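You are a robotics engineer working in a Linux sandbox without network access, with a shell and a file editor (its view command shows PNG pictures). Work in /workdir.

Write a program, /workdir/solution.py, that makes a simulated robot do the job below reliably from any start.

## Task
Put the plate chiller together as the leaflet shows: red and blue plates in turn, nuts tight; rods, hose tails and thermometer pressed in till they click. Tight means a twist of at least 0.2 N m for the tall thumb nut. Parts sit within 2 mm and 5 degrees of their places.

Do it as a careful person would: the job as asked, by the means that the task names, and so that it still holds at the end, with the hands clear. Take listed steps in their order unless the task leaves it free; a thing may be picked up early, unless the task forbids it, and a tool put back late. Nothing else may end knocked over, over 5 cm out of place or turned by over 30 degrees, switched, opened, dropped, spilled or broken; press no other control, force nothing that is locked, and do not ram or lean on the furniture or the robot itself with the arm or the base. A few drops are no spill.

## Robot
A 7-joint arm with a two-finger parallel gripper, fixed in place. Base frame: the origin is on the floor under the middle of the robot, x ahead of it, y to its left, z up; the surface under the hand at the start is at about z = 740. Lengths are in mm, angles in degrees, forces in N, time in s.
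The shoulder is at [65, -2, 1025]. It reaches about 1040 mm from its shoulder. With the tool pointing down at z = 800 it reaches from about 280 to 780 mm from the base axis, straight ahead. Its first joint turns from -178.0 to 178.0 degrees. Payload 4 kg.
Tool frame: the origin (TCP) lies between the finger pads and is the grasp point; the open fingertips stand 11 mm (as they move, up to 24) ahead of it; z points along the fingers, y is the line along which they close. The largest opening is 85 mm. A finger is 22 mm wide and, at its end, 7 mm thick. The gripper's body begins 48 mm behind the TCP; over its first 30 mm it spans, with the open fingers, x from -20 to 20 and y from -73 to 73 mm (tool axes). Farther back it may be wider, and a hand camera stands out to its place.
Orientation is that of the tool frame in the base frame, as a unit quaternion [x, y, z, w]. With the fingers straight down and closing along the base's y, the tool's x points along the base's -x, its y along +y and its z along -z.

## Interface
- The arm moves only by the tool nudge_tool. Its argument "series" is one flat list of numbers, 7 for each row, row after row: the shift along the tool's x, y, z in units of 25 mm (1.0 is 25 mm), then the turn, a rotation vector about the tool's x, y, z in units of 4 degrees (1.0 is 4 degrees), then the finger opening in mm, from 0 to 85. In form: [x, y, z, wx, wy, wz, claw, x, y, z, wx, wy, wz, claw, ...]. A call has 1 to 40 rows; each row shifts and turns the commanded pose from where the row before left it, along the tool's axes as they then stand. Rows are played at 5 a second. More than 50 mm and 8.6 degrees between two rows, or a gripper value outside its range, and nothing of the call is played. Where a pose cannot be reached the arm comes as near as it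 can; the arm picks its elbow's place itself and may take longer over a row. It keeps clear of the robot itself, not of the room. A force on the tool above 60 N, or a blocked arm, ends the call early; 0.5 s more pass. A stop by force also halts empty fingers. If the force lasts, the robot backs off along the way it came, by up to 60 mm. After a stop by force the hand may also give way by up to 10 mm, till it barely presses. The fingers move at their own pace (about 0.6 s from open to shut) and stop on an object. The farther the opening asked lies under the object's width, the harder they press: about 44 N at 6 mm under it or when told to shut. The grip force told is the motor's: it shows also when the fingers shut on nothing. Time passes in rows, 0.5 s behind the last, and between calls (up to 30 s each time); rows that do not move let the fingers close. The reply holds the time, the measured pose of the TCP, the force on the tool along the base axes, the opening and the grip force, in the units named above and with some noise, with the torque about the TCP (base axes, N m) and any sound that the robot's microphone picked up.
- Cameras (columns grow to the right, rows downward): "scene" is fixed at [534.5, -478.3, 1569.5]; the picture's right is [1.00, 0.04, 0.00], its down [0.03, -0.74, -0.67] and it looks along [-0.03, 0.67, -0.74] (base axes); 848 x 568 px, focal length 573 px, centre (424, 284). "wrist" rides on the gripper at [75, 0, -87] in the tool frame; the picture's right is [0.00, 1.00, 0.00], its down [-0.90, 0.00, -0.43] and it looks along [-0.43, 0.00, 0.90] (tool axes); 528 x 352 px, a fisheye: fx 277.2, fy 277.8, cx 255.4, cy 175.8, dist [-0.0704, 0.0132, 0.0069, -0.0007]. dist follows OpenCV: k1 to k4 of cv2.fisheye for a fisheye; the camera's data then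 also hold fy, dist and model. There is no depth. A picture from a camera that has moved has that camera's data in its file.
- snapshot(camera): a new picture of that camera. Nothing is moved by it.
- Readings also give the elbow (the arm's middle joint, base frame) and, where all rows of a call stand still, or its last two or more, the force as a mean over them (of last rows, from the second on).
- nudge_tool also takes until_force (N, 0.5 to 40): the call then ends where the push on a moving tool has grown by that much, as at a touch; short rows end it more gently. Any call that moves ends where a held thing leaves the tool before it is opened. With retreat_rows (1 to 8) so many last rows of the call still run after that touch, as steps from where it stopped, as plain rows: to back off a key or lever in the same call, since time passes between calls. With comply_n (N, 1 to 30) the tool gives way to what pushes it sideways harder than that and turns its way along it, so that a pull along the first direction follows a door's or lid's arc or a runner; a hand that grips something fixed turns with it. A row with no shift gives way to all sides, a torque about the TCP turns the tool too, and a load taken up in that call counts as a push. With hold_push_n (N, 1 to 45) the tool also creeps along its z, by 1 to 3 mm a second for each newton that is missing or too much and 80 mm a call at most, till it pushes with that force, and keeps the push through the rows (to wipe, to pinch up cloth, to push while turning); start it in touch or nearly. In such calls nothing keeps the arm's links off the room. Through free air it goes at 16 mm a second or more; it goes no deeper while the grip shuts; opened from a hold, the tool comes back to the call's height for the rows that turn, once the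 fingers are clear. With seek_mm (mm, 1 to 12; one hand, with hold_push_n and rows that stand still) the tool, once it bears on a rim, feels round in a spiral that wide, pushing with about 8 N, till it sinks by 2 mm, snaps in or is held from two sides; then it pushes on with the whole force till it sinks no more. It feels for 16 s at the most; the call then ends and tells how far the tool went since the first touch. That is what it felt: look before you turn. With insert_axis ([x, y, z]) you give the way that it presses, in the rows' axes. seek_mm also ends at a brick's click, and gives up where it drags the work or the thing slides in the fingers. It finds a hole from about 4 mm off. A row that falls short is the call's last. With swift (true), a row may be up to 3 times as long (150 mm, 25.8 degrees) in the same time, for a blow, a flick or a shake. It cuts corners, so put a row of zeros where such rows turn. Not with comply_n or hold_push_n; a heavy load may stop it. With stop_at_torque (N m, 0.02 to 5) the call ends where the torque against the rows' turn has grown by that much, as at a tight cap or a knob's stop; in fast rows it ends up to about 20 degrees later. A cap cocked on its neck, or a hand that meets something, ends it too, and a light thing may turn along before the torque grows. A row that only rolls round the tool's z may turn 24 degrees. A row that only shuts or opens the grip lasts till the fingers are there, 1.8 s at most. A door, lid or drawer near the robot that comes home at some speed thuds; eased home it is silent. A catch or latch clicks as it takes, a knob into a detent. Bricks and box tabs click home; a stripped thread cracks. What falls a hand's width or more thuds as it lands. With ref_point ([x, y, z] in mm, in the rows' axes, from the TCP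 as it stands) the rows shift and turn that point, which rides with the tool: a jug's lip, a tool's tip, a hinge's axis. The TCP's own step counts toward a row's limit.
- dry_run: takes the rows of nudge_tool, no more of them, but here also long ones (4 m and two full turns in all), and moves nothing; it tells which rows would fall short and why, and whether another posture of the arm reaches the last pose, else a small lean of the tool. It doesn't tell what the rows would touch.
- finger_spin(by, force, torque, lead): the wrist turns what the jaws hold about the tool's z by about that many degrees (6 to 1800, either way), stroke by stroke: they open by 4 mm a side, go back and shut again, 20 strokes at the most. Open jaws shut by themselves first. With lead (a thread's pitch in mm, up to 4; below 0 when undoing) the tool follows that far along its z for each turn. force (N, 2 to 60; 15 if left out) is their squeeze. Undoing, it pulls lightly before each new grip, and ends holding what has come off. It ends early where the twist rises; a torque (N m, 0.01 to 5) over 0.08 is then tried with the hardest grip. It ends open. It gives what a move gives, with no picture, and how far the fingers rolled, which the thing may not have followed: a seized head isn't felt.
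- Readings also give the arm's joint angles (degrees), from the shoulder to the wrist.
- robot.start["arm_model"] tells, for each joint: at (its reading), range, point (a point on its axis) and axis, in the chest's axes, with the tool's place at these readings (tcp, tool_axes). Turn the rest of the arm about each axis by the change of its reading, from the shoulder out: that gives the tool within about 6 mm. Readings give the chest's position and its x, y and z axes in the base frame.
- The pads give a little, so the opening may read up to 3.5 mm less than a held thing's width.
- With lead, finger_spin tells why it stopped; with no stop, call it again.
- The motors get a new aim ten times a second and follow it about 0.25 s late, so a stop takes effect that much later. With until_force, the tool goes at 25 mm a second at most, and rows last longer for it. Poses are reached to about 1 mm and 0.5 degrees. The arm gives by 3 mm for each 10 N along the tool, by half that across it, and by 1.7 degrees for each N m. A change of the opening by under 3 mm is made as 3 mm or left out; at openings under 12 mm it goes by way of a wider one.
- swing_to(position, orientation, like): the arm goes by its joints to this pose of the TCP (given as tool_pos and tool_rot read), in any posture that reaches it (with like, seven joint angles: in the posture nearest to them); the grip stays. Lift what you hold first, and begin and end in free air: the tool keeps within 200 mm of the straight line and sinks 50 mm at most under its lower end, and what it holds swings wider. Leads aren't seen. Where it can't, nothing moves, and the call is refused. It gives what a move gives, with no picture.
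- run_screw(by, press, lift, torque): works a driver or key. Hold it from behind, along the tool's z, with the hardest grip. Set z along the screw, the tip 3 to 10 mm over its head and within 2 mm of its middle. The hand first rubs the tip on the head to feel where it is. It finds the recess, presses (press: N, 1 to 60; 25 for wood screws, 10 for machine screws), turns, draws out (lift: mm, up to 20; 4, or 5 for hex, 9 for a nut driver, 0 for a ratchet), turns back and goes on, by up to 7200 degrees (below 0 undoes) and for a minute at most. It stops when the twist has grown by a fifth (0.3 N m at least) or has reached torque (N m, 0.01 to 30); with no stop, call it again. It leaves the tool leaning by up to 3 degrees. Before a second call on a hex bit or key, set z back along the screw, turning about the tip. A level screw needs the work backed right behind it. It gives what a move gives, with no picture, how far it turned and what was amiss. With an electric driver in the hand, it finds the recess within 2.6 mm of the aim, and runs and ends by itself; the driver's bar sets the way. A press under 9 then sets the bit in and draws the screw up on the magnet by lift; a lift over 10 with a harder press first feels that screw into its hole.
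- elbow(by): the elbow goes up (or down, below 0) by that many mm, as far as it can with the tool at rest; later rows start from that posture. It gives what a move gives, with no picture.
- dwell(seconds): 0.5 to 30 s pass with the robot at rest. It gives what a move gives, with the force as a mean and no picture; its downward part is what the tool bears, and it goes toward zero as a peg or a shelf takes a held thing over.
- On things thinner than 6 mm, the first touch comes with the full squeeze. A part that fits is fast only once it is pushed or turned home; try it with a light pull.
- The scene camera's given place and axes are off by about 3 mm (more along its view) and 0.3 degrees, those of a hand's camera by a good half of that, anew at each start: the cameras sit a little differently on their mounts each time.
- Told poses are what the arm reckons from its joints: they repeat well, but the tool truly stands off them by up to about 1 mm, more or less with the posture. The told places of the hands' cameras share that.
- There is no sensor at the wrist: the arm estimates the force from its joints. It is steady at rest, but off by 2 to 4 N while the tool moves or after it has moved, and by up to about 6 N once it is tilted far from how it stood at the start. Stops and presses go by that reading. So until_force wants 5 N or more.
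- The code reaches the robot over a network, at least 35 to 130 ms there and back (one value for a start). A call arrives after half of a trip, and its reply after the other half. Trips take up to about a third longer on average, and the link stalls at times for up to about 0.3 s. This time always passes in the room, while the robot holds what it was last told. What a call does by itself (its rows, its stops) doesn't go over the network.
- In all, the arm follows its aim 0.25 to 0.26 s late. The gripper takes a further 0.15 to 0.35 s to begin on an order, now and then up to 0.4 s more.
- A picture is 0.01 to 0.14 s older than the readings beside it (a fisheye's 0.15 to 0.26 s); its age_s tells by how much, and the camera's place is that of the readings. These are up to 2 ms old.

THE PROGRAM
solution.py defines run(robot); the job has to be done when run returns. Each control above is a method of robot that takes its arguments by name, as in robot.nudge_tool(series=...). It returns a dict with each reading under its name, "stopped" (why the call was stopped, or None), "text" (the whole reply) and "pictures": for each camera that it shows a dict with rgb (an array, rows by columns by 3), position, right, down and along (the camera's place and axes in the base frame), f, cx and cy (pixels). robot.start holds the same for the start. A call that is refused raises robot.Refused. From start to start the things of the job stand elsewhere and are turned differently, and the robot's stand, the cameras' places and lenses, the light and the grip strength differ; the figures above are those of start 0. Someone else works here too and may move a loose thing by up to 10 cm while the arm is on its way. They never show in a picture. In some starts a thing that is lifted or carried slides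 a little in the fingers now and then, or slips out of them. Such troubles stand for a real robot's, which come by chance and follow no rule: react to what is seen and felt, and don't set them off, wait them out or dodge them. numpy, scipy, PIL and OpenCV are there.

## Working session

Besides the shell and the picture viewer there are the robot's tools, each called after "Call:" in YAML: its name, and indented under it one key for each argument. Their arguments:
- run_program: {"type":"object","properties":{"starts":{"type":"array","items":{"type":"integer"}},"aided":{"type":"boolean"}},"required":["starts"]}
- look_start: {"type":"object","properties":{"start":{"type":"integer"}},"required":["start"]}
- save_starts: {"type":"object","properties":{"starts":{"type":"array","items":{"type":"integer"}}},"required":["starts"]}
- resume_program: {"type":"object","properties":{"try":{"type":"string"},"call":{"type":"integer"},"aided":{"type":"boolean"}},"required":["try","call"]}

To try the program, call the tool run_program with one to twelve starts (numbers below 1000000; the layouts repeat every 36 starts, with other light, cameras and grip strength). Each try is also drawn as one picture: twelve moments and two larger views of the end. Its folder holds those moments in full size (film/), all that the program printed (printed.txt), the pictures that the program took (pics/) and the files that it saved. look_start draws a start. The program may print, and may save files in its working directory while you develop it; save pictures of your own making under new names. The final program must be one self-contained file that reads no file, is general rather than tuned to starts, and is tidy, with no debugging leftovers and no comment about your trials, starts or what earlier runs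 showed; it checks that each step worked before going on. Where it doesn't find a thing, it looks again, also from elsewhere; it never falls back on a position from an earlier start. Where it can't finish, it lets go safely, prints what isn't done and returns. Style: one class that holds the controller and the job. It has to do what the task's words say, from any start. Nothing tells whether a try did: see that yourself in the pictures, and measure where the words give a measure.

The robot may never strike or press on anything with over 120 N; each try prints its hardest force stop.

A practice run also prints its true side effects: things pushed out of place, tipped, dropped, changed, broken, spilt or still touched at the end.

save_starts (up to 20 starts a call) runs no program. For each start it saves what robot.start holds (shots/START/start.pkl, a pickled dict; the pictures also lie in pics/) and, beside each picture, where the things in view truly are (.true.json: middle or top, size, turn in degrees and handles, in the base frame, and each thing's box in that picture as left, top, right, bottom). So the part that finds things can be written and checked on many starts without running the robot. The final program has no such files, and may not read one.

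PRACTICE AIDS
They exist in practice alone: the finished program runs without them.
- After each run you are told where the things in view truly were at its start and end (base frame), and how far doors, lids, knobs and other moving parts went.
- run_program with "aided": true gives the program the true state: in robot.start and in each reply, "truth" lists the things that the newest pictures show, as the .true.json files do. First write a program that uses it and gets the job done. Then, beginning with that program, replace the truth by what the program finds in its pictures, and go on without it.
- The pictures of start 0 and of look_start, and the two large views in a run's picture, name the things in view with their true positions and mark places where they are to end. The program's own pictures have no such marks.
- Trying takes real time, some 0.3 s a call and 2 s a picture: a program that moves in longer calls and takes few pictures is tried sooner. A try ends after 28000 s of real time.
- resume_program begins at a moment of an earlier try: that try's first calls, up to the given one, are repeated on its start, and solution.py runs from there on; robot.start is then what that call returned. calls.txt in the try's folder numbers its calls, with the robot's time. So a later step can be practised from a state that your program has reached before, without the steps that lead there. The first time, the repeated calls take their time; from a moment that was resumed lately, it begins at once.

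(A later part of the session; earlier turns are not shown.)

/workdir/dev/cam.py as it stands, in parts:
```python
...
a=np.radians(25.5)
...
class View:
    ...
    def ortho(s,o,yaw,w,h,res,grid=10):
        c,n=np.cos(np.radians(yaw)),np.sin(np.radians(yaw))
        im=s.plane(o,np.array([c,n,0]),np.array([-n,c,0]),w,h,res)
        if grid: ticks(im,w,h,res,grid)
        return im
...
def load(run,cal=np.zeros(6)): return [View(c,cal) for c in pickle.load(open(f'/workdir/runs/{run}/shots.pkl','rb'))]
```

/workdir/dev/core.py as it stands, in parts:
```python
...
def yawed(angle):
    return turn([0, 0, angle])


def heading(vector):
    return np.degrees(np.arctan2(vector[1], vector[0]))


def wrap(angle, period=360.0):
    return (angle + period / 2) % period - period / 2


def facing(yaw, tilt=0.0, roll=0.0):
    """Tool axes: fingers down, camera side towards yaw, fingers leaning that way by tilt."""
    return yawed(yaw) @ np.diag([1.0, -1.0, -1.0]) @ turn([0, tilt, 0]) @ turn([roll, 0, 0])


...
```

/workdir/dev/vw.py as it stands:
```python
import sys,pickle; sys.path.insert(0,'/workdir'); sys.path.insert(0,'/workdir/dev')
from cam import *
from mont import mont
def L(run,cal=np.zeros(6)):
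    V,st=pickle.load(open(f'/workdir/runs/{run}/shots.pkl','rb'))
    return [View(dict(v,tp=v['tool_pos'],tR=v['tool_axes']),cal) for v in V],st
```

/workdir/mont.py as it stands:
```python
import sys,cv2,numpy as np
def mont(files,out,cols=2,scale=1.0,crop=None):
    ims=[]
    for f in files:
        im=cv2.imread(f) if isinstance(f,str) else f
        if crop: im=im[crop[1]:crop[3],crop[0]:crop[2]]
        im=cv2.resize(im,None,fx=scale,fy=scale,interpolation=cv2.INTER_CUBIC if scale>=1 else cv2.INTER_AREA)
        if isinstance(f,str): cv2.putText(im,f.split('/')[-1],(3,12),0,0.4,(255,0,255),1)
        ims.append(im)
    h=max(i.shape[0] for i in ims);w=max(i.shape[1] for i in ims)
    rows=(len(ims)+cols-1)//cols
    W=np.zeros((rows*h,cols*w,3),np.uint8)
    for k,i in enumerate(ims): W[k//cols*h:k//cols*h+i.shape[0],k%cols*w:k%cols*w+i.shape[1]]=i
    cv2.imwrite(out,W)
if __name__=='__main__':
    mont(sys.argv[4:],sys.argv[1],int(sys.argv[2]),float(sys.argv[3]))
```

View /workdir/v/a.png

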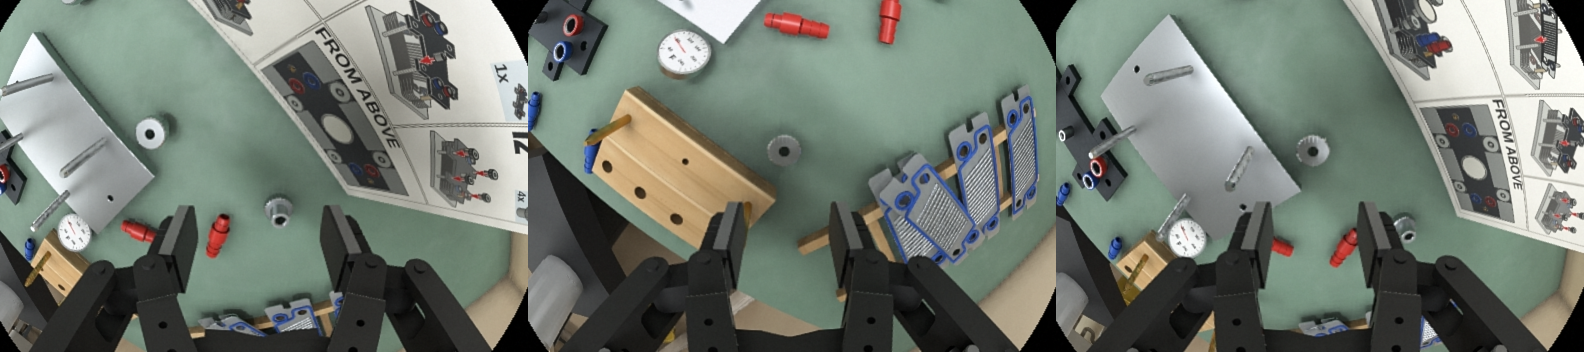

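```bash
cd /workdir; python - <<'E'
import sys; sys.path.insert(0,'/workdir/dev')
from vw import *
cal=np.array([-1.87,-1.45,3.15,-.018,.09,.016])
V,st=L('013_start0',cal)
ims=[]
for i,v in enumerate(V):
    if v.c['tag'] in('low red gasket plate','low blue gasket plate') and i in (10,19):
        t=min([t for t in v.c['truth'] if 'gasket' in t['name']],key=lambda t:np.linalg.norm(t['centre']-v.c['tp']))
        yaw=np.degrees(np.arctan2(v.c['tR'][1,0],v.c['tR'][0,0]))
        ims.append(V[i-1].ortho([*t['centre'][:2],757.2],yaw,200,70,.13,5))
mont(ims,'/workdir/v/a.png',1,1)
E
```

```text
(no output)
```

View /workdir/v/a.png

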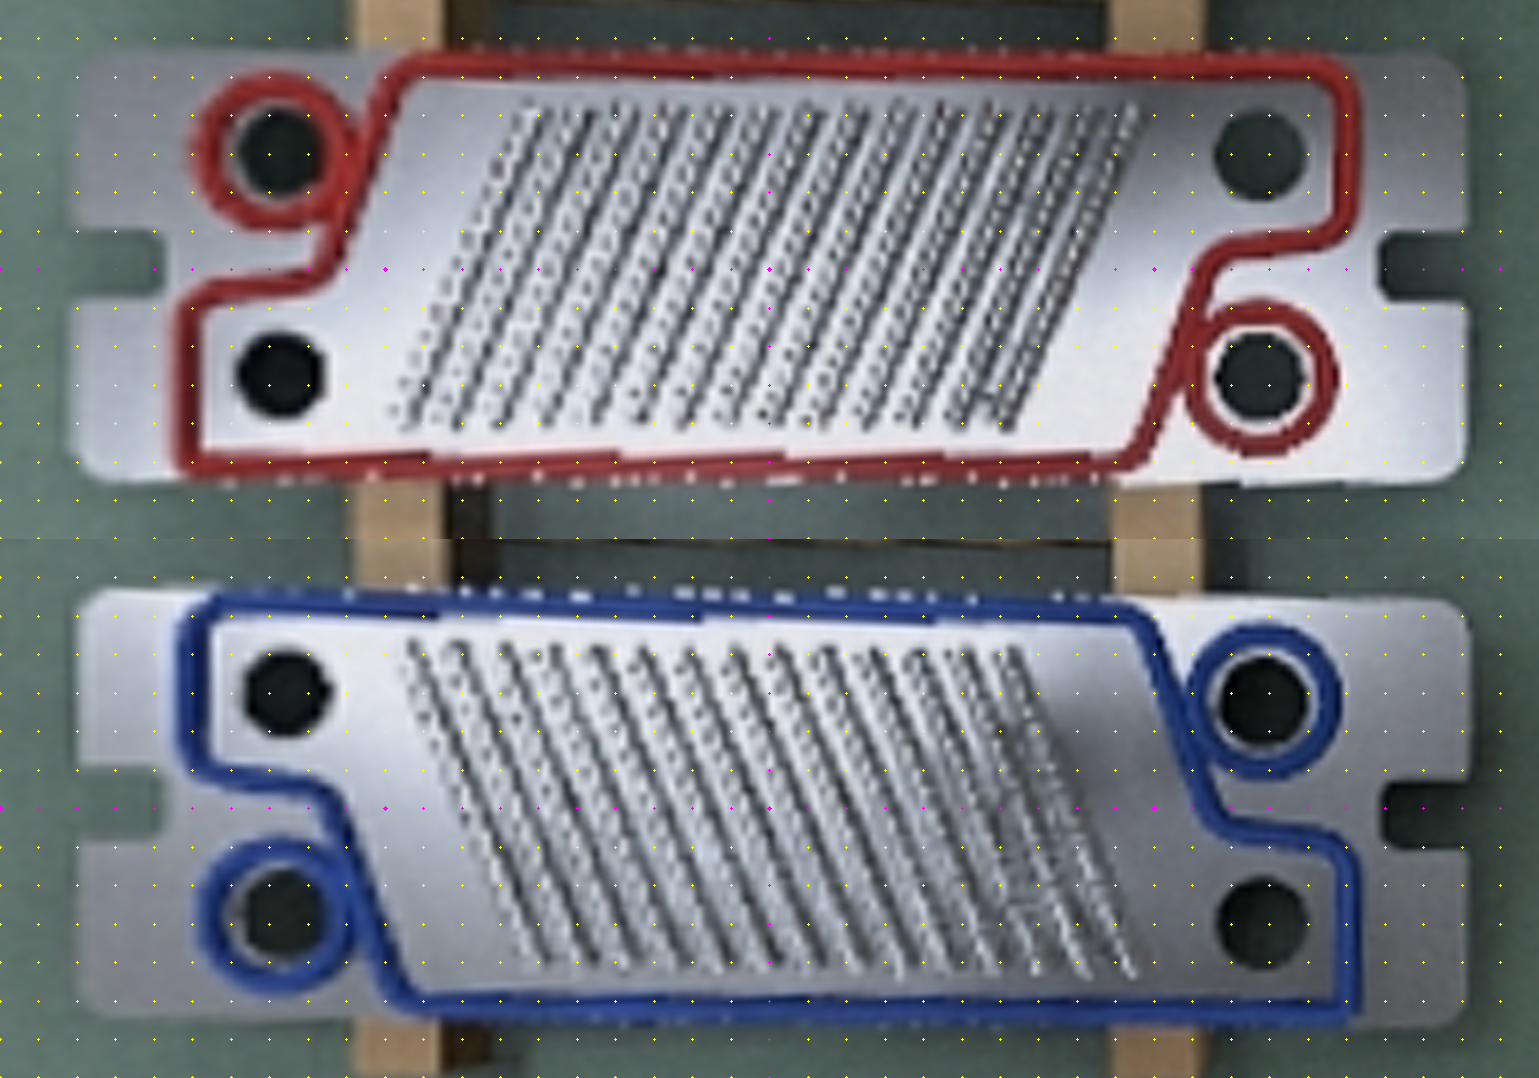

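```bash
cd /workdir; ls; ls dev; cat dev/core.py; cat dev/cam.py; cat dev/vw.py; cat mont.py
```

```text
dev
geo.py
mont.py
pics
rect.py
runs
shots
solution.py
start0
v
__pycache__
ba.py
base.py
cam.py
core.py
ctl.py
vw.py
import cv2
import numpy as np
from scipy.spatial.transform import Rotation

TABLE = 740.0
UP = np.array([0.0, 0.0, 1.0])
WRIST_TO_TCP = 309.5
CAMERA_AT = np.array([75.05, 0.2, -88.35])
CAMERA_PITCH = 25.5


def turn(vector):
    """Rotation matrix of a rotation vector in degrees."""
    return cv2.Rodrigues(np.radians(np.asarray(vector, float)))[0]


def turn_vector(matrix):
    """Rotation vector, in degrees, of a rotation matrix."""
    return np.degrees(Rotation.from_matrix(matrix).as_rotvec())


def yawed(angle):
    return turn([0, 0, angle])


def heading(vector):
    return np.degrees(np.arctan2(vector[1], vector[0]))


def wrap(angle, period=360.0):
    return (angle + period / 2) % period - period / 2


def facing(yaw, tilt=0.0, roll=0.0):
    """Tool axes: fingers down, camera side towards yaw, fingers leaning that way by tilt."""
    return yawed(yaw) @ np.diag([1.0, -1.0, -1.0]) @ turn([0, tilt, 0]) @ turn([roll, 0, 0])


def fingertip(opening):
    """How far the fingertips stand ahead of the TCP."""
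    return np.sqrt(57.15 ** 2 - (opening / 2 - 5.5) ** 2) - 32.85


class Core:
    def __init__(self, robot):
        self.robot = robot
        model = robot.start['arm_model']
        chest = np.array(robot.start['chest position'])
        self.joint_zero = np.array(model['at'])
        self.joint_range = np.array(model['range'])
        self.joint_point = np.array(model['point']) + chest
        self.joint_axis = np.array([a / np.linalg.norm(a) for a in model['axis']])
        self.model_tcp = np.array(model['tcp']) + chest
        self.model_axes = Rotation.from_matrix(np.array(model['tool_axes']).T).as_matrix()
        self.column = self.joint_point[0] * [1, 1, 0]
        self.mount = np.zeros(6)
        self.read(robot.start)
        self.aim, self.aim_axes, self.claw = self.pos, self.axes, 85.0

    def forward(self, joints):
        rot, shift = np.eye(3), np.zeros(3)
        axes, points = [], []
        for axis, point, angle in zip(self.joint_axis, self.joint_point, joints - self.joint_zero):
            axes.append(rot @ axis)
            points.append(rot @ point + shift)
            step = turn(axis * angle)
            shift = shift + rot @ (point - step @ point)
            rot = rot @ step
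        return rot @ self.model_tcp + shift, rot @ self.model_axes, np.array(axes), np.array(points)

    def posture(self, pos, axes):
        """Joint angles that reach the pose with the elbow up, or None."""
        azimuth = heading(pos - WRIST_TO_TCP * axes[:, 2] - self.column)
        joints = np.array([azimuth * self.joint_axis[0, 2], 40, 0, 80, 0, 60, wrap(heading(axes[:, 0]) - azimuth)])
        for _ in range(30):
            at, rot, hinges, points = self.forward(joints)
            error = np.r_[pos - at, 300 * cv2.Rodrigues(axes @ rot.T)[0].ravel()]
            if np.linalg.norm(error) < 0.2:
                joints = wrap(joints)
                margin = np.minimum(joints - self.joint_range[:, 0], self.joint_range[:, 1] - joints)
                return joints if (margin > [5, 5, 5, 12, 5, 3, 8]).all() else None
            jacobian = np.r_[np.cross(hinges, at - points).T, 300 * hinges.T]
            jacobian[:, 2] = 0
            step = np.degrees(jacobian.T @ np.linalg.solve(jacobian @ jacobian.T + 100 * np.eye(6), error))
            joints = joints + step / max(1, np.abs(step).max() / 20)
        return None

    def read(self, reply):
        self.reply = reply
        self.pos = np.array(reply['tool_pos'], float)
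        self.axes = Rotation.from_quat(reply['tool_rot']).as_matrix()
        self.joints = np.array(reply['joint angles'], float)
        self.opening = reply['opening']
        return reply

    def move(self, pos=None, axes=None, claw=None, step=40.0, rest=0, **options):
        pos = self.aim if pos is None else np.asarray(pos, float)
        axes = self.aim_axes if axes is None else axes
        self.claw = self.claw if claw is None else float(claw)
        shift, twist = pos - self.aim, turn_vector(self.aim_axes.T @ axes)
        count = int(max(1, np.ceil(np.linalg.norm(shift) / step), np.ceil(np.linalg.norm(twist) / 8)))
        rows = [[*(self.aim_axes @ turn(twist * i / count)).T @ shift / count / 25, *twist / count / 4, self.claw]
                for i in range(count)] + [[0, 0, 0, 0, 0, 0, self.claw]] * rest
        self.read(self.robot.nudge_tool(series=[float(v) for row in rows for v in row], **options))
        if self.reply['stopped']:
            self.aim, self.aim_axes = self.pos, self.axes
        else:
            self.aim, self.aim_axes = pos, axes

    def swing(self, pos, axes):
        joints = self.posture(pos, axes)
        self.read(self.robot.swing_to(position=[float(v) for v in pos], like=[float(v) for v in joints],
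                                      orientation=[float(v) for v in Rotation.from_matrix(axes).as_quat()]))
        self.aim, self.aim_axes = pos, axes

    def picture(self):
        self.read(self.robot.dwell(seconds=0.5))
        view = dict(self.robot.snapshot(camera='wrist')['pictures']['wrist'])
        view.update(tool_pos=self.pos, tool_axes=self.axes, opening=self.opening)
        return view

    def sector(self):
        view = self.robot.start['pictures']['scene']
        x, y = np.meshgrid(np.arange(-800, 900, 8.0), np.arange(-800, 800, 8.0))
        points = np.stack([x, y, np.full_like(x, TABLE)], -1)
        d = (points - view['position']) @ np.array([view['right'], view['down'], view['along']]).T
        d[..., 2] = np.maximum(d[..., 2], 1e-3)
        rgb = cv2.remap(view['rgb'], np.float32(view['cx'] + view['f'] * d[..., 0] / d[..., 2]),
                        np.float32(view['cy'] + view['f'] * d[..., 1] / d[..., 2]), cv2.INTER_LINEAR).astype(float)
        green = (rgb[..., 1] > 1.12 * rgb[..., 0]) & (rgb[..., 1] > 1.03 * rgb[..., 2]) & (rgb[..., 1] > 30)
        green = cv2.erode(green.astype(np.uint8), np.ones((3, 3))) > 0
        away = points - self.column
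        reach = np.hypot(away[..., 0], away[..., 1])
        return np.percentile(heading(away[green & (reach > 250) & (reach < 800)].T), [1, 99])
import numpy as np, cv2, pickle
from scipy.spatial.transform import Rotation as Rot
a=np.radians(25.5)
M0=np.array([[0,1,0],[-np.cos(a),0,-np.sin(a)],[-np.sin(a),0,np.cos(a)]]).T
T0=np.array([75.05,0.2,-88.35])
class View:
    def __init__(s,c,cal=np.zeros(6)):
        s.c=c;s.rgb=c['rgb'];s.set(cal)
    def set(s,cal):
        c=s.c;s.p=c['tp']+c['tR']@(T0+cal[:3]);s.C=c['tR']@M0@Rot.from_rotvec(np.radians(cal[3:6])).as_matrix()
    def proj(s,P):
        d=(np.asarray(P,float)-s.p)@s.C;c=s.c;k=c['dist']
        r=np.hypot(d[...,0],d[...,1])+1e-9;t=np.arctan2(r,d[...,2]);t2=t*t
        m=t*(1+t2*(k[0]+t2*(k[1]+t2*(k[2]+t2*k[3]))))/r
        return np.stack([c['cx']+c['f']*m*d[...,0],c['cy']+c['fy']*m*d[...,1]],-1)
    def ray(s,uv):
        c=s.c;k=c['dist'];uv=np.asarray(uv,float)
        x=(uv[...,0]-c['cx'])/c['f'];y=(uv[...,1]-c['cy'])/c['fy'];rd=np.hypot(x,y)+1e-9;t=rd.copy()
        for _ in range(8):
            t2=t*t;t=rd/(1+t2*(k[0]+t2*(k[1]+t2*(k[2]+t2*k[3]))))
        return np.stack([np.sin(t)*x/rd,np.sin(t)*y/rd,np.cos(t)],-1)@s.C.T
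    def hit(s,uv,z):
        r=s.ray(uv);return s.p+r*((z-s.p[2])/r[...,2])[...,None]
    def plane(s,o,u,v,w,h,res):
        X,Y=np.meshgrid(np.arange(-w/2,w/2,res),np.arange(h/2,-h/2,-res))
        uv=s.proj(np.array(o)+X[...,None]*u+Y[...,None]*v).astype('f4')
        return cv2.remap(s.rgb,uv[...,0],uv[...,1],cv2.INTER_CUBIC)[...,::-1].copy()
    def ortho(s,o,yaw,w,h,res,grid=10):
        c,n=np.cos(np.radians(yaw)),np.sin(np.radians(yaw))
        im=s.plane(o,np.array([c,n,0]),np.array([-n,c,0]),w,h,res)
        if grid: ticks(im,w,h,res,grid)
        return im
def ticks(im,w,h,res,grid):
    for x in np.arange(-(w//2//grid)*grid,w/2,grid):
        for y in np.arange(-(h//2//grid)*grid,h/2,grid):
            cv2.circle(im,(int(round((x+w/2)/res)),int(round((h/2-y)/res))),2 if (x%50==0 and y%50==0) else 1,(0,255,255) if x*y else (255,0,255),-1)
def load(run,cal=np.zeros(6)): return [View(c,cal) for c in pickle.load(open(f'/workdir/runs/{run}/shots.pkl','rb'))]
import sys,pickle; sys.path.insert(0,'/workdir'); sys.path.insert(0,'/workdir/dev')
from cam import *
from mont import mont
def L(run,cal=np.zeros(6)):
    V,st=pickle.load(open(f'/workdir/runs/{run}/shots.pkl','rb'))
    return [View(dict(v,tp=v['tool_pos'],tR=v['tool_axes']),cal) for v in V],st
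import sys,cv2,numpy as np
def mont(files,out,cols=2,scale=1.0,crop=None):
    ims=[]
    for f in files:
        im=cv2.imread(f) if isinstance(f,str) else f
        if crop: im=im[crop[1]:crop[3],crop[0]:crop[2]]
        im=cv2.resize(im,None,fx=scale,fy=scale,interpolation=cv2.INTER_CUBIC if scale>=1 else cv2.INTER_AREA)
        if isinstance(f,str): cv2.putText(im,f.split('/')[-1],(3,12),0,0.4,(255,0,255),1)
        ims.append(im)
    h=max(i.shape[0] for i in ims);w=max(i.shape[1] for i in ims)
    rows=(len(ims)+cols-1)//cols
    W=np.zeros((rows*h,cols*w,3),np.uint8)
    for k,i in enumerate(ims): W[k//cols*h:k//cols*h+i.shape[0],k%cols*w:k%cols*w+i.shape[1]]=i
    cv2.imwrite(out,W)
if __name__=='__main__':
    mont(sys.argv[4:],sys.argv[1],int(sys.argv[2]),float(sys.argv[3]))
```

```bash
cd /workdir; cat solution.py; ls runs; ls shots | head -50; ls runs/012_start0
```

```text
import sys,pickle,time; sys.path.insert(0,'/workdir/dev')
from core import *
def run(robot):
    j=Core(robot);V=[];L=open('log.txt','w',buffering=1)
    T0=robot.start['truth']
    def pic(tag):
        j.read(robot.dwell(seconds=0.5));o=robot.snapshot(camera='wrist')
        v=dict(o['pictures']['wrist'],tool_pos=j.pos,tool_axes=j.axes,opening=j.opening,tag=tag,truth=o.get('truth'));V.append(v);return v
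    def go(p,R):
        p=np.array(p,float)
        try: j.swing(p,R)
        except (robot.Refused,TypeError): j.move(p,R,step=50)
    def az(p): return heading(np.array(p)-j.column)
    base=[t for t in T0 if 'base' in t['name']][0]
    def near(name,p,v):
        C=[t for t in (v['truth'] or []) if t['name']==name]
        return min(C,key=lambda t:np.linalg.norm(np.array(t['centre'])-p)) if C else None
    def ev(tag):
        if j.reply['stopped'] and 'left' in j.reply['stopped'] or 'heard' in j.reply['text']: print('EVENT',tag,j.reply['clock'],j.pos,j.opening,[l for l in j.reply['text'].split('\n') if 'heard' in l],file=L);return True
    b=np.array(base['centre']);by=az(b)+wrap(base['yaw']-az(b),180)
    side=yawed(by)@[0,100,0];side*=-np.sign(side@(b-j.column))
    go(j.column+yawed(az(b))@[400,0,1000],facing(az(b)))
    for t in sorted(T0,key=lambda t:0 if 'rod' in t['name'] else 1):
        c=np.array(t['centre']);r=np.linalg.norm((c-j.column)[:2]);k=t['name']
        if 'base' in k or not 250<r<700: continue
        yaw=az(c)+wrap(t['yaw']-az(c),180)
        if 'nut' in k: yaw=az(c)+np.sign(by-az(b))*60;z,w,top=743+fingertip(26),42,767
        elif 'rod' in k: z,w,top=815,30,829
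        elif 'press' in k: z,w,top=741.5+fingertip(56),72,760
        else: z,w,top=742.5+fingertip(56),66,758
        R=facing(yaw);H=880 if 'rod' not in k else 900
        go([c[0],c[1],H],R);j.move(claw=w,rest=1);v=pic('pre '+k);t2=near(k,c,v)
        if t2 is None: print('unseen',k,file=L);continue
        if np.linalg.norm(np.array(t2['centre'])-c)>3: print('MOVED early',k,c,t2['centre'],j.reply['clock'],file=L);continue
        j.move([c[0],c[1],top+35],step=30);v=pic('low '+k);t2=near(k,c,v)
        if t2 is None or np.linalg.norm(np.array(t2['centre'])-c)>3: print('MOVED late',k,c,t2 and t2['centre'],j.reply['clock'],file=L);j.move([c[0],c[1],H]);continue
        if 'gasket' in k:
            j.move([c[0],c[1],z+9],step=8,until_force=8);j.move(claw=59,rest=1)
        j.move([c[0],c[1],z],step=5,until_force=6);zz=j.pos[2]-z;j.move(claw=0,rest=1);g=(j.opening,j.reply['gripper_force']);p0=j.pos
        j.move([c[0],c[1],H],step=25)
        lost=ev('lift '+k)
        if not lost:
            j.move(b*[1,1,0]+side+[0,0,H],facing(by));lost=ev('swing '+k)
        v=pic('held '+k);t3=near(k,j.pos,v)
        print(k[:6],j.reply['clock'],round(zz,1),g[0],j.opening,'off',np.round(j.axes.T@(np.array(t3['centre'])-j.pos)-R.T@(c-p0)) if t3 else None,t3 and t3['tilt'],file=L,end=' ')
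        if not lost:
            j.move([c[0],c[1],H],R);lost=ev('back '+k)
        if not lost:
            j.move([c[0],c[1],z+(22 if 'rod' not in k else 30)],step=30);lost=ev('down '+k)
        if lost:
            j.move(claw=60,rest=2);v=pic('lost '+k);t3=near(k,j.pos,v);print('LIES',t3 and (t3['centre'],t3['yaw'],t3['tilt']),file=L);j.move([j.pos[0],j.pos[1],H]);continue
        j.move([c[0],c[1],z-.5],step=5,until_force=6);print('put',np.round(j.pos[2]-p0[2],1),file=L);j.move(claw=w if 'gasket' not in k else 60,rest=1);j.move([c[0],c[1],H],step=30)
    L.close();pickle.dump((V,robot.start),open('shots.pkl','wb'))
003_start0
004_start0
005_start0
006_start0
007_start0
008_start0
009_start0
010_start0
011_start10
011_start11
011_start20
011_start35
012_start0
012_start1
012_start13
012_start15
012_start2
012_start21
012_start23
012_start29
012_start31
012_start4
012_start5
012_start9
013_start0
013_start1
013_start2
013_start21
013_start31
013_start9
0
1
10
11
12
13
14
15
16
17
18
19
2
20
21
22
23
24
25
26
27
28
29
3
30
31
32
33
34
35
4
5
6
7
8
9
calls.txt
film
film.png
log.txt
pics
printed.txt
shots.pkl
solution.py
```

View /workdir/start0/pics/000_scene.png

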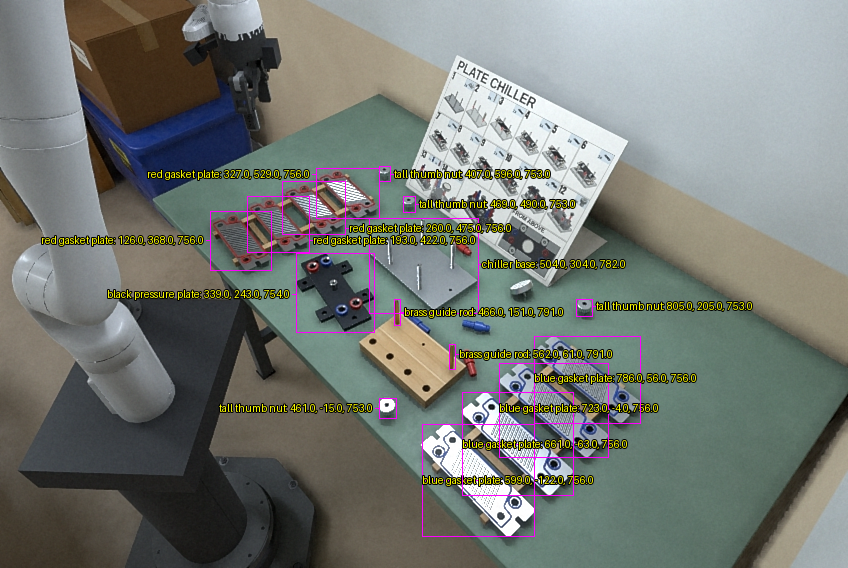

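```bash
cd /workdir; cat > /tmp/a.py <<'E'
import sys; sys.path.insert(0,'/workdir/dev')
from vw import *
V,st=L('012_start0')
print([v.c['tag'] for v in V])
mont([v.rgb[...,::-1] for v in V[:10]],'/workdir/v/a.png',3,1.0)
for t in st['truth']: print(t)
E
python3 /tmp/a.py
```

```text
['outer', 'outer', 'outer', 'outer', 'inner', 'inner', 'inner', 'cal', 'cal', 'cal', 'pre red gasket plate', 'held red gasket plate', 'lost red gasket plate', 'pre red gasket plate', 'held red gasket plate', 'pre red gasket plate', 'held red gasket plate', 'pre blue gasket plate', 'held blue gasket plate', 'pre blue gasket plate', 'held blue gasket plate', 'pre blue gasket plate', 'held blue gasket plate', 'pre black pressure plate', 'held black pressure plate', 'pre brass guide rod', 'held brass guide rod', 'pre brass guide rod', 'held brass guide rod', 'pre tall thumb nut', 'held tall thumb nut', 'pre tall thumb nut', 'held tall thumb nut', 'pre tall thumb nut', 'held tall thumb nut']
{'name': 'chiller base', 'centre': [504.0, 304.0, 782.0], 'size': [200.0, 112.0, 83.0], 'yaw': -47.0, 'tilt': 0, 'foot_top_z': [740.0, 823.0]}
{'name': 'red gasket plate', 'centre': [126.0, 368.0, 756.0], 'size': [182.0, 56.0, 4.0], 'yaw': -51.0, 'tilt': 0, 'foot_top_z': [754.0, 758.0]}
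{'name': 'red gasket plate', 'centre': [193.0, 422.0, 756.0], 'size': [182.0, 56.0, 4.0], 'yaw': -51.0, 'tilt': 0, 'foot_top_z': [754.0, 758.0]}
{'name': 'red gasket plate', 'centre': [260.0, 475.0, 756.0], 'size': [182.0, 56.0, 4.0], 'yaw': -51.0, 'tilt': 0, 'foot_top_z': [754.0, 758.0]}
{'name': 'red gasket plate', 'centre': [327.0, 529.0, 756.0], 'size': [182.0, 56.0, 4.0], 'yaw': -51.0, 'tilt': 0, 'foot_top_z': [754.0, 758.0]}
{'name': 'blue gasket plate', 'centre': [599.0, -122.0, 756.0], 'size': [182.0, 56.0, 4.0], 'yaw': -46.0, 'tilt': 0, 'foot_top_z': [754.0, 758.0]}
{'name': 'blue gasket plate', 'centre': [661.0, -63.0, 756.0], 'size': [182.0, 56.0, 4.0], 'yaw': -46.0, 'tilt': 0, 'foot_top_z': [754.0, 758.0]}
{'name': 'blue gasket plate', 'centre': [723.0, -4.0, 756.0], 'size': [182.0, 56.0, 4.0], 'yaw': -46.0, 'tilt': 0, 'foot_top_z': [754.0, 758.0]}
{'name': 'blue gasket plate', 'centre': [786.0, 56.0, 756.0], 'size': [182.0, 56.0, 4.0], 'yaw': -46.0, 'tilt': 0, 'foot_top_z': [754.0, 758.0]}
{'name': 'black pressure plate', 'centre': [339.0, 243.0, 754.0], 'size': [194.0, 110.0, 28.0], 'yaw': -56.0, 'tilt': 0, 'foot_top_z': [740.0, 768.0]}
{'name': 'brass guide rod', 'centre': [466.0, 151.0, 791.0], 'size': [8.0, 8.0, 75.0], 'yaw': -44.0, 'tilt': 0, 'foot_top_z': [754.0, 829.0]}
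{'name': 'brass guide rod', 'centre': [562.0, 61.0, 791.0], 'size': [8.0, 8.0, 75.0], 'yaw': -44.0, 'tilt': 0, 'foot_top_z': [754.0, 829.0]}
{'name': 'tall thumb nut', 'centre': [407.0, 596.0, 753.0], 'size': [26.0, 25.0, 27.0], 'yaw': 97.0, 'tilt': 0, 'foot_top_z': [740.0, 767.0]}
{'name': 'tall thumb nut', 'centre': [469.0, 490.0, 753.0], 'size': [26.0, 25.0, 27.0], 'yaw': 19.0, 'tilt': 0, 'foot_top_z': [740.0, 767.0]}
{'name': 'tall thumb nut', 'centre': [461.0, -15.0, 753.0], 'size': [26.0, 25.0, 27.0], 'yaw': 174.0, 'tilt': 0, 'foot_top_z': [740.0, 767.0]}
{'name': 'tall thumb nut', 'centre': [805.0, 205.0, 753.0], 'size': [26.0, 25.0, 27.0], 'yaw': 76.0, 'tilt': 0, 'foot_top_z': [740.0, 767.0]}
```

View /workdir/v/a.png

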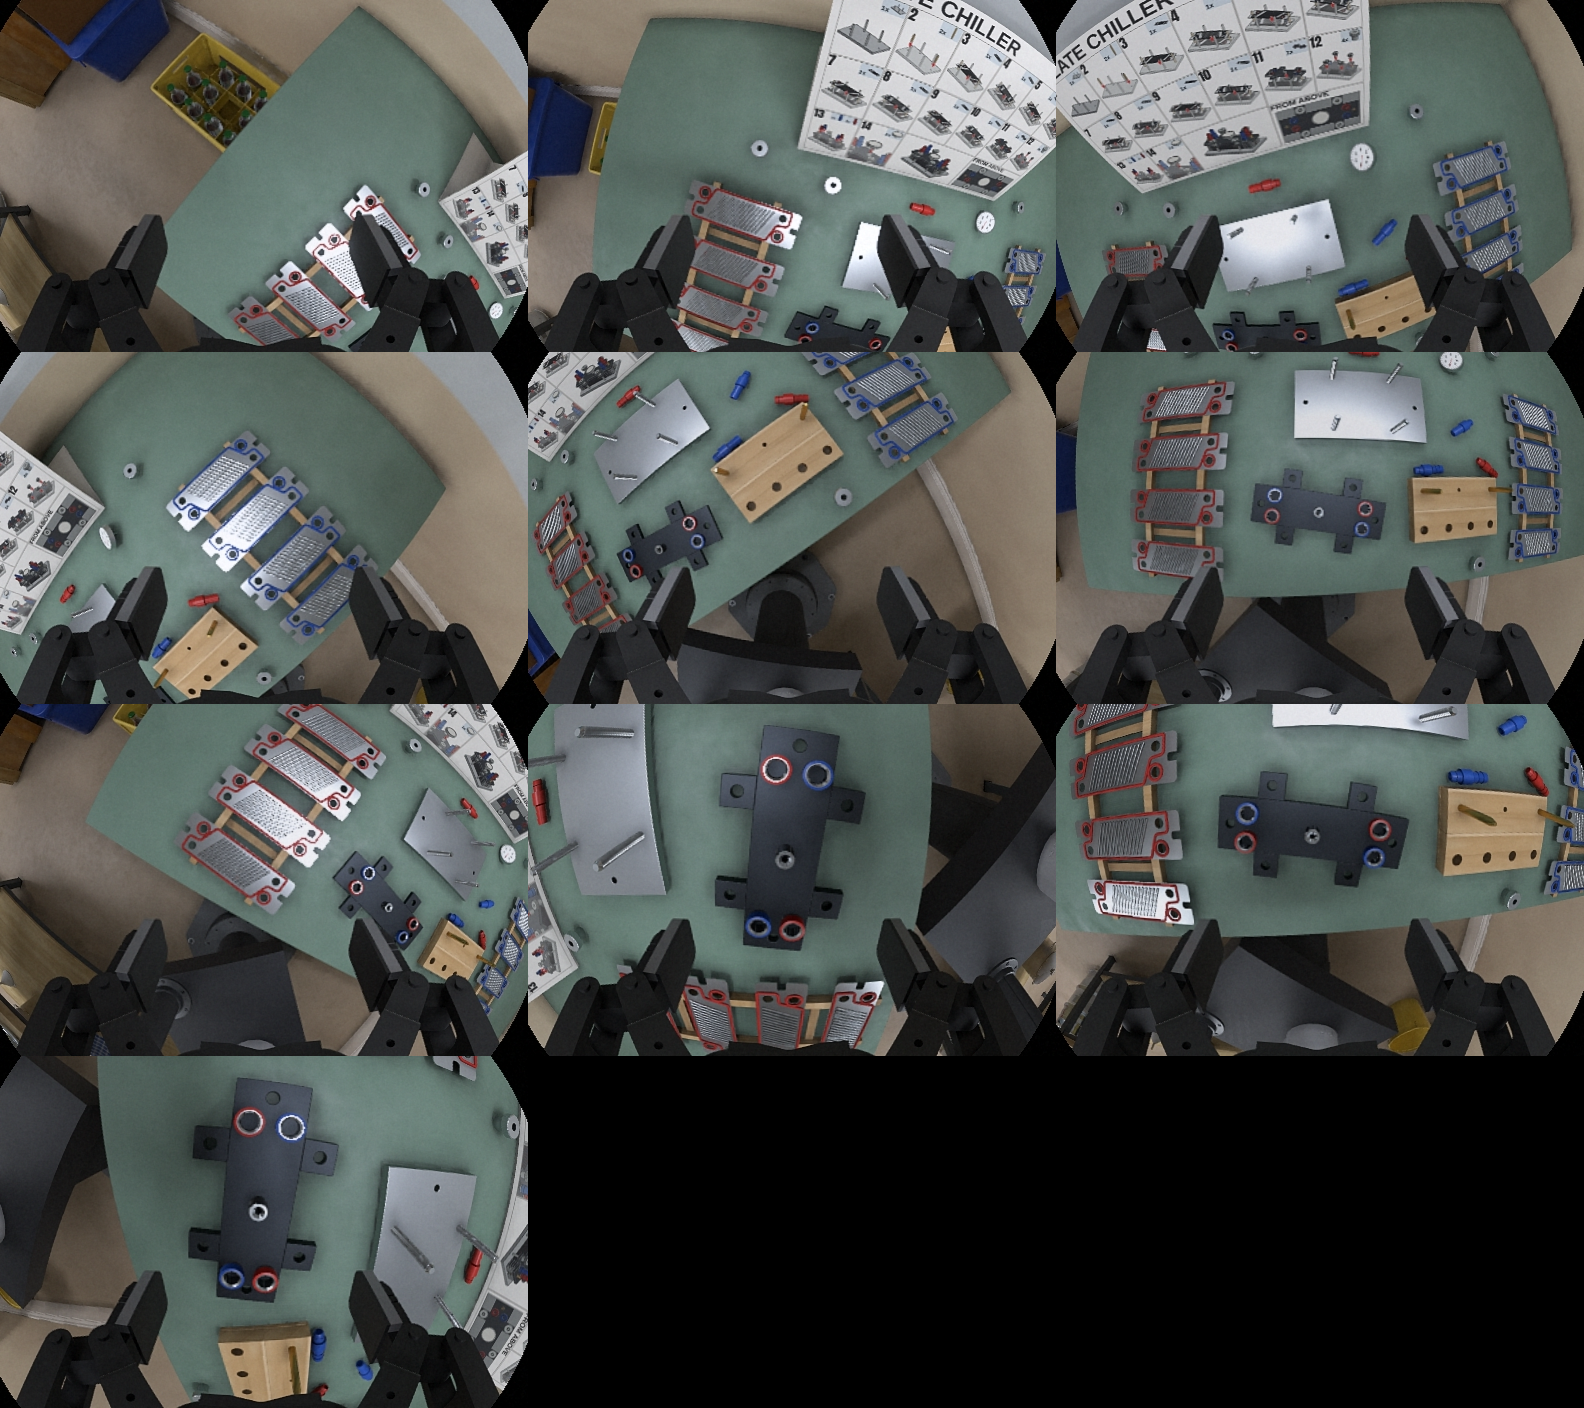

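```bash
cd /workdir; cat > /tmp/a.py <<'E'
import sys; sys.path.insert(0,'/workdir/dev')
from vw import *
import glob
from core import yawed
np.set_printoptions(precision=2,suppress=True,linewidth=200)
ims=[]
for run in ['012_start0','012_start1','012_start2','012_start5','012_start9','012_start13','012_start15','012_start21','012_start23','012_start29','012_start31','011_start10','011_start11','011_start20']:
    try: V,st=L(run)
    except Exception as e: print(run,e);continue
    H=np.zeros((200,260));M=[]
    for v in V[:10]:
        l=np.log(cv2.GaussianBlur(v.rgb.astype('f4'),(0,0),0.7)+8)
        u,w=l[...,0]-l[...,1],l[...,2]-l[...,1]
        g=(u<-.1)&(w<-0.0)&(l[...,1]>np.log(50))
        m=np.array([np.median(u[g]),np.median(w[g]),np.median(l[...,1][g])]);M.append(m)
        ok=l.max(-1)>np.log(45)
        H+=np.histogram2d((w-m[1])[ok],(u-m[0])[ok],bins=(200,260),range=((-.8,1.2),(-.8,1.8)))[0]
    M=np.array(M);print(run,M.mean(0),M.std(0))
    im=cv2.applyColorMap(np.uint8(np.clip(np.log1p(H)*28,0,255))[::-1],cv2.COLORMAP_TURBO)
    for x in (0,.5,1,1.5,-.5): im[::4,int((x+.8)*100)]=255
    for x in (0,.5,1,-.5): im[199-int((x+.8)*100),::4]=255
    ims.append(im)
mont(ims,'/workdir/v/a.png',4,1.3)
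E
python3 /tmp/a.py
cat > /tmp/b.py <<'E'
import sys,json,glob,pickle; sys.path.insert(0,'/workdir/dev')
from core import *
for s in range(36):
    st=pickle.load(open(f'/workdir/shots/{s}/start.pkl','rb'))
    f=glob.glob(f'/workdir/shots/{s}/**/*scene*.true.json',recursive=True)[0]
    T=json.load(open(f));T=T if isinstance(T,list) else [v for v in T.values() if isinstance(v,list)][0]
    S=np.array([*(np.array(st['arm_model']['point'][0])+st['chest position'])[:2],1025])
    out=[]
    for t in T:
        if 'gasket' not in t['name']: continue
        c=np.array(t['centre'])+[0,0,5];d=np.linalg.norm((c-S)[:2])
        if d<715: continue
        need=None
        for roll in range(0,31,2):
            best=min((np.linalg.norm(c+yawed(t['yaw'])@[o,0,0]-309.5*facing(t['yaw'],ti,r)[:,2]-S),abs(ti),o) for ti in range(-45,46,5) for r in(-roll,roll) for o in(-20,0,20))
            if best[0]<729: need=(roll,best[1]);break
        out.append((int(d),int(abs(wrap(t['yaw']-heading(c-S),180))),need))
    print(s,out)
E
python3 /tmp/b.py
```

```text
012_start0 [-0.17 -0.06  4.78] [0.   0.   0.04]
012_start1 [-0.16 -0.11  5.05] [0.   0.01 0.08]
012_start2 [-0.19 -0.1   4.97] [0.   0.01 0.09]
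012_start5 [-0.12 -0.14  4.76] [0.   0.   0.06]
012_start9 [-0.13 -0.13  4.92] [0.   0.   0.07]
012_start13 [-0.13 -0.16  5.  ] [0.   0.01 0.06]
012_start15 [-0.19 -0.08  4.99] [0.   0.01 0.08]
012_start21 [-0.18 -0.13  4.98] [0.   0.01 0.04]
012_start23 [-0.14 -0.12  4.88] [0.   0.   0.07]
012_start29 [-0.16 -0.13  4.95] [0.   0.01 0.05]
012_start31 [-0.17 -0.09  4.91] [0.   0.   0.07]
011_start10 [-0.17 -0.11  4.84] [0.   0.   0.07]
011_start11 [-0.18 -0.09  4.94] [0.   0.01 0.11]
011_start20 [-0.18 -0.12  4.83] [0.   0.   0.07]
0 [(728, 50, (0, 45))]
1 [(762, 61, (0, 45)), (722, 76, (0, 30))]
2 [(727, 48, (0, 45)), (794, 53, (0, 45)), (758, 86, (6, 15))]
3 [(777, 50, (0, 45))]
4 []
5 [(762, 61, (0, 45)), (728, 80, (0, 30))]
6 [(745, 53, (0, 45)), (815, 57, (0, 45)), (719, 38, (0, 45))]
7 [(785, 59, (0, 45))]
8 [(754, 63, (0, 45))]
9 [(736, 34, (0, 45))]
10 [(764, 55, (0, 45)), (756, 68, (0, 45))]
11 [(726, 52, (0, 45))]
12 [(723, 52, (0, 45))]
13 [(742, 54, (0, 45)), (813, 57, (0, 45))]
14 [(737, 41, (0, 45)), (796, 45, (0, 45))]
15 [(740, 49, (0, 45))]
16 [(773, 79, (6, 30)), (750, 55, (0, 45))]
17 [(751, 66, (0, 45)), (716, 53, (0, 45))]
18 [(766, 60, (0, 45)), (841, 63, (8, 45))]
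19 []
20 [(762, 49, (0, 45))]
21 [(738, 34, (0, 45)), (790, 39, (0, 45))]
22 [(745, 54, (0, 45))]
23 [(783, 55, (0, 45))]
24 [(727, 52, (0, 45))]
25 [(719, 60, (0, 45)), (795, 63, (0, 45))]
26 [(722, 82, (0, 25)), (807, 83, (14, 25)), (739, 52, (0, 45))]
27 []
28 [(788, 62, (0, 45)), (740, 58, (0, 45))]
29 []
30 [(756, 65, (0, 45)), (835, 67, (10, 45)), (726, 54, (0, 45))]
31 [(725, 86, (0, 15)), (736, 39, (0, 45)), (793, 44, (0, 45))]
32 [(766, 51, (0, 45))]
33 [(719, 56, (0, 45))]
34 [(732, 50, (0, 45)), (801, 54, (0, 45))]
35 [(729, 46, (0, 45))]
```

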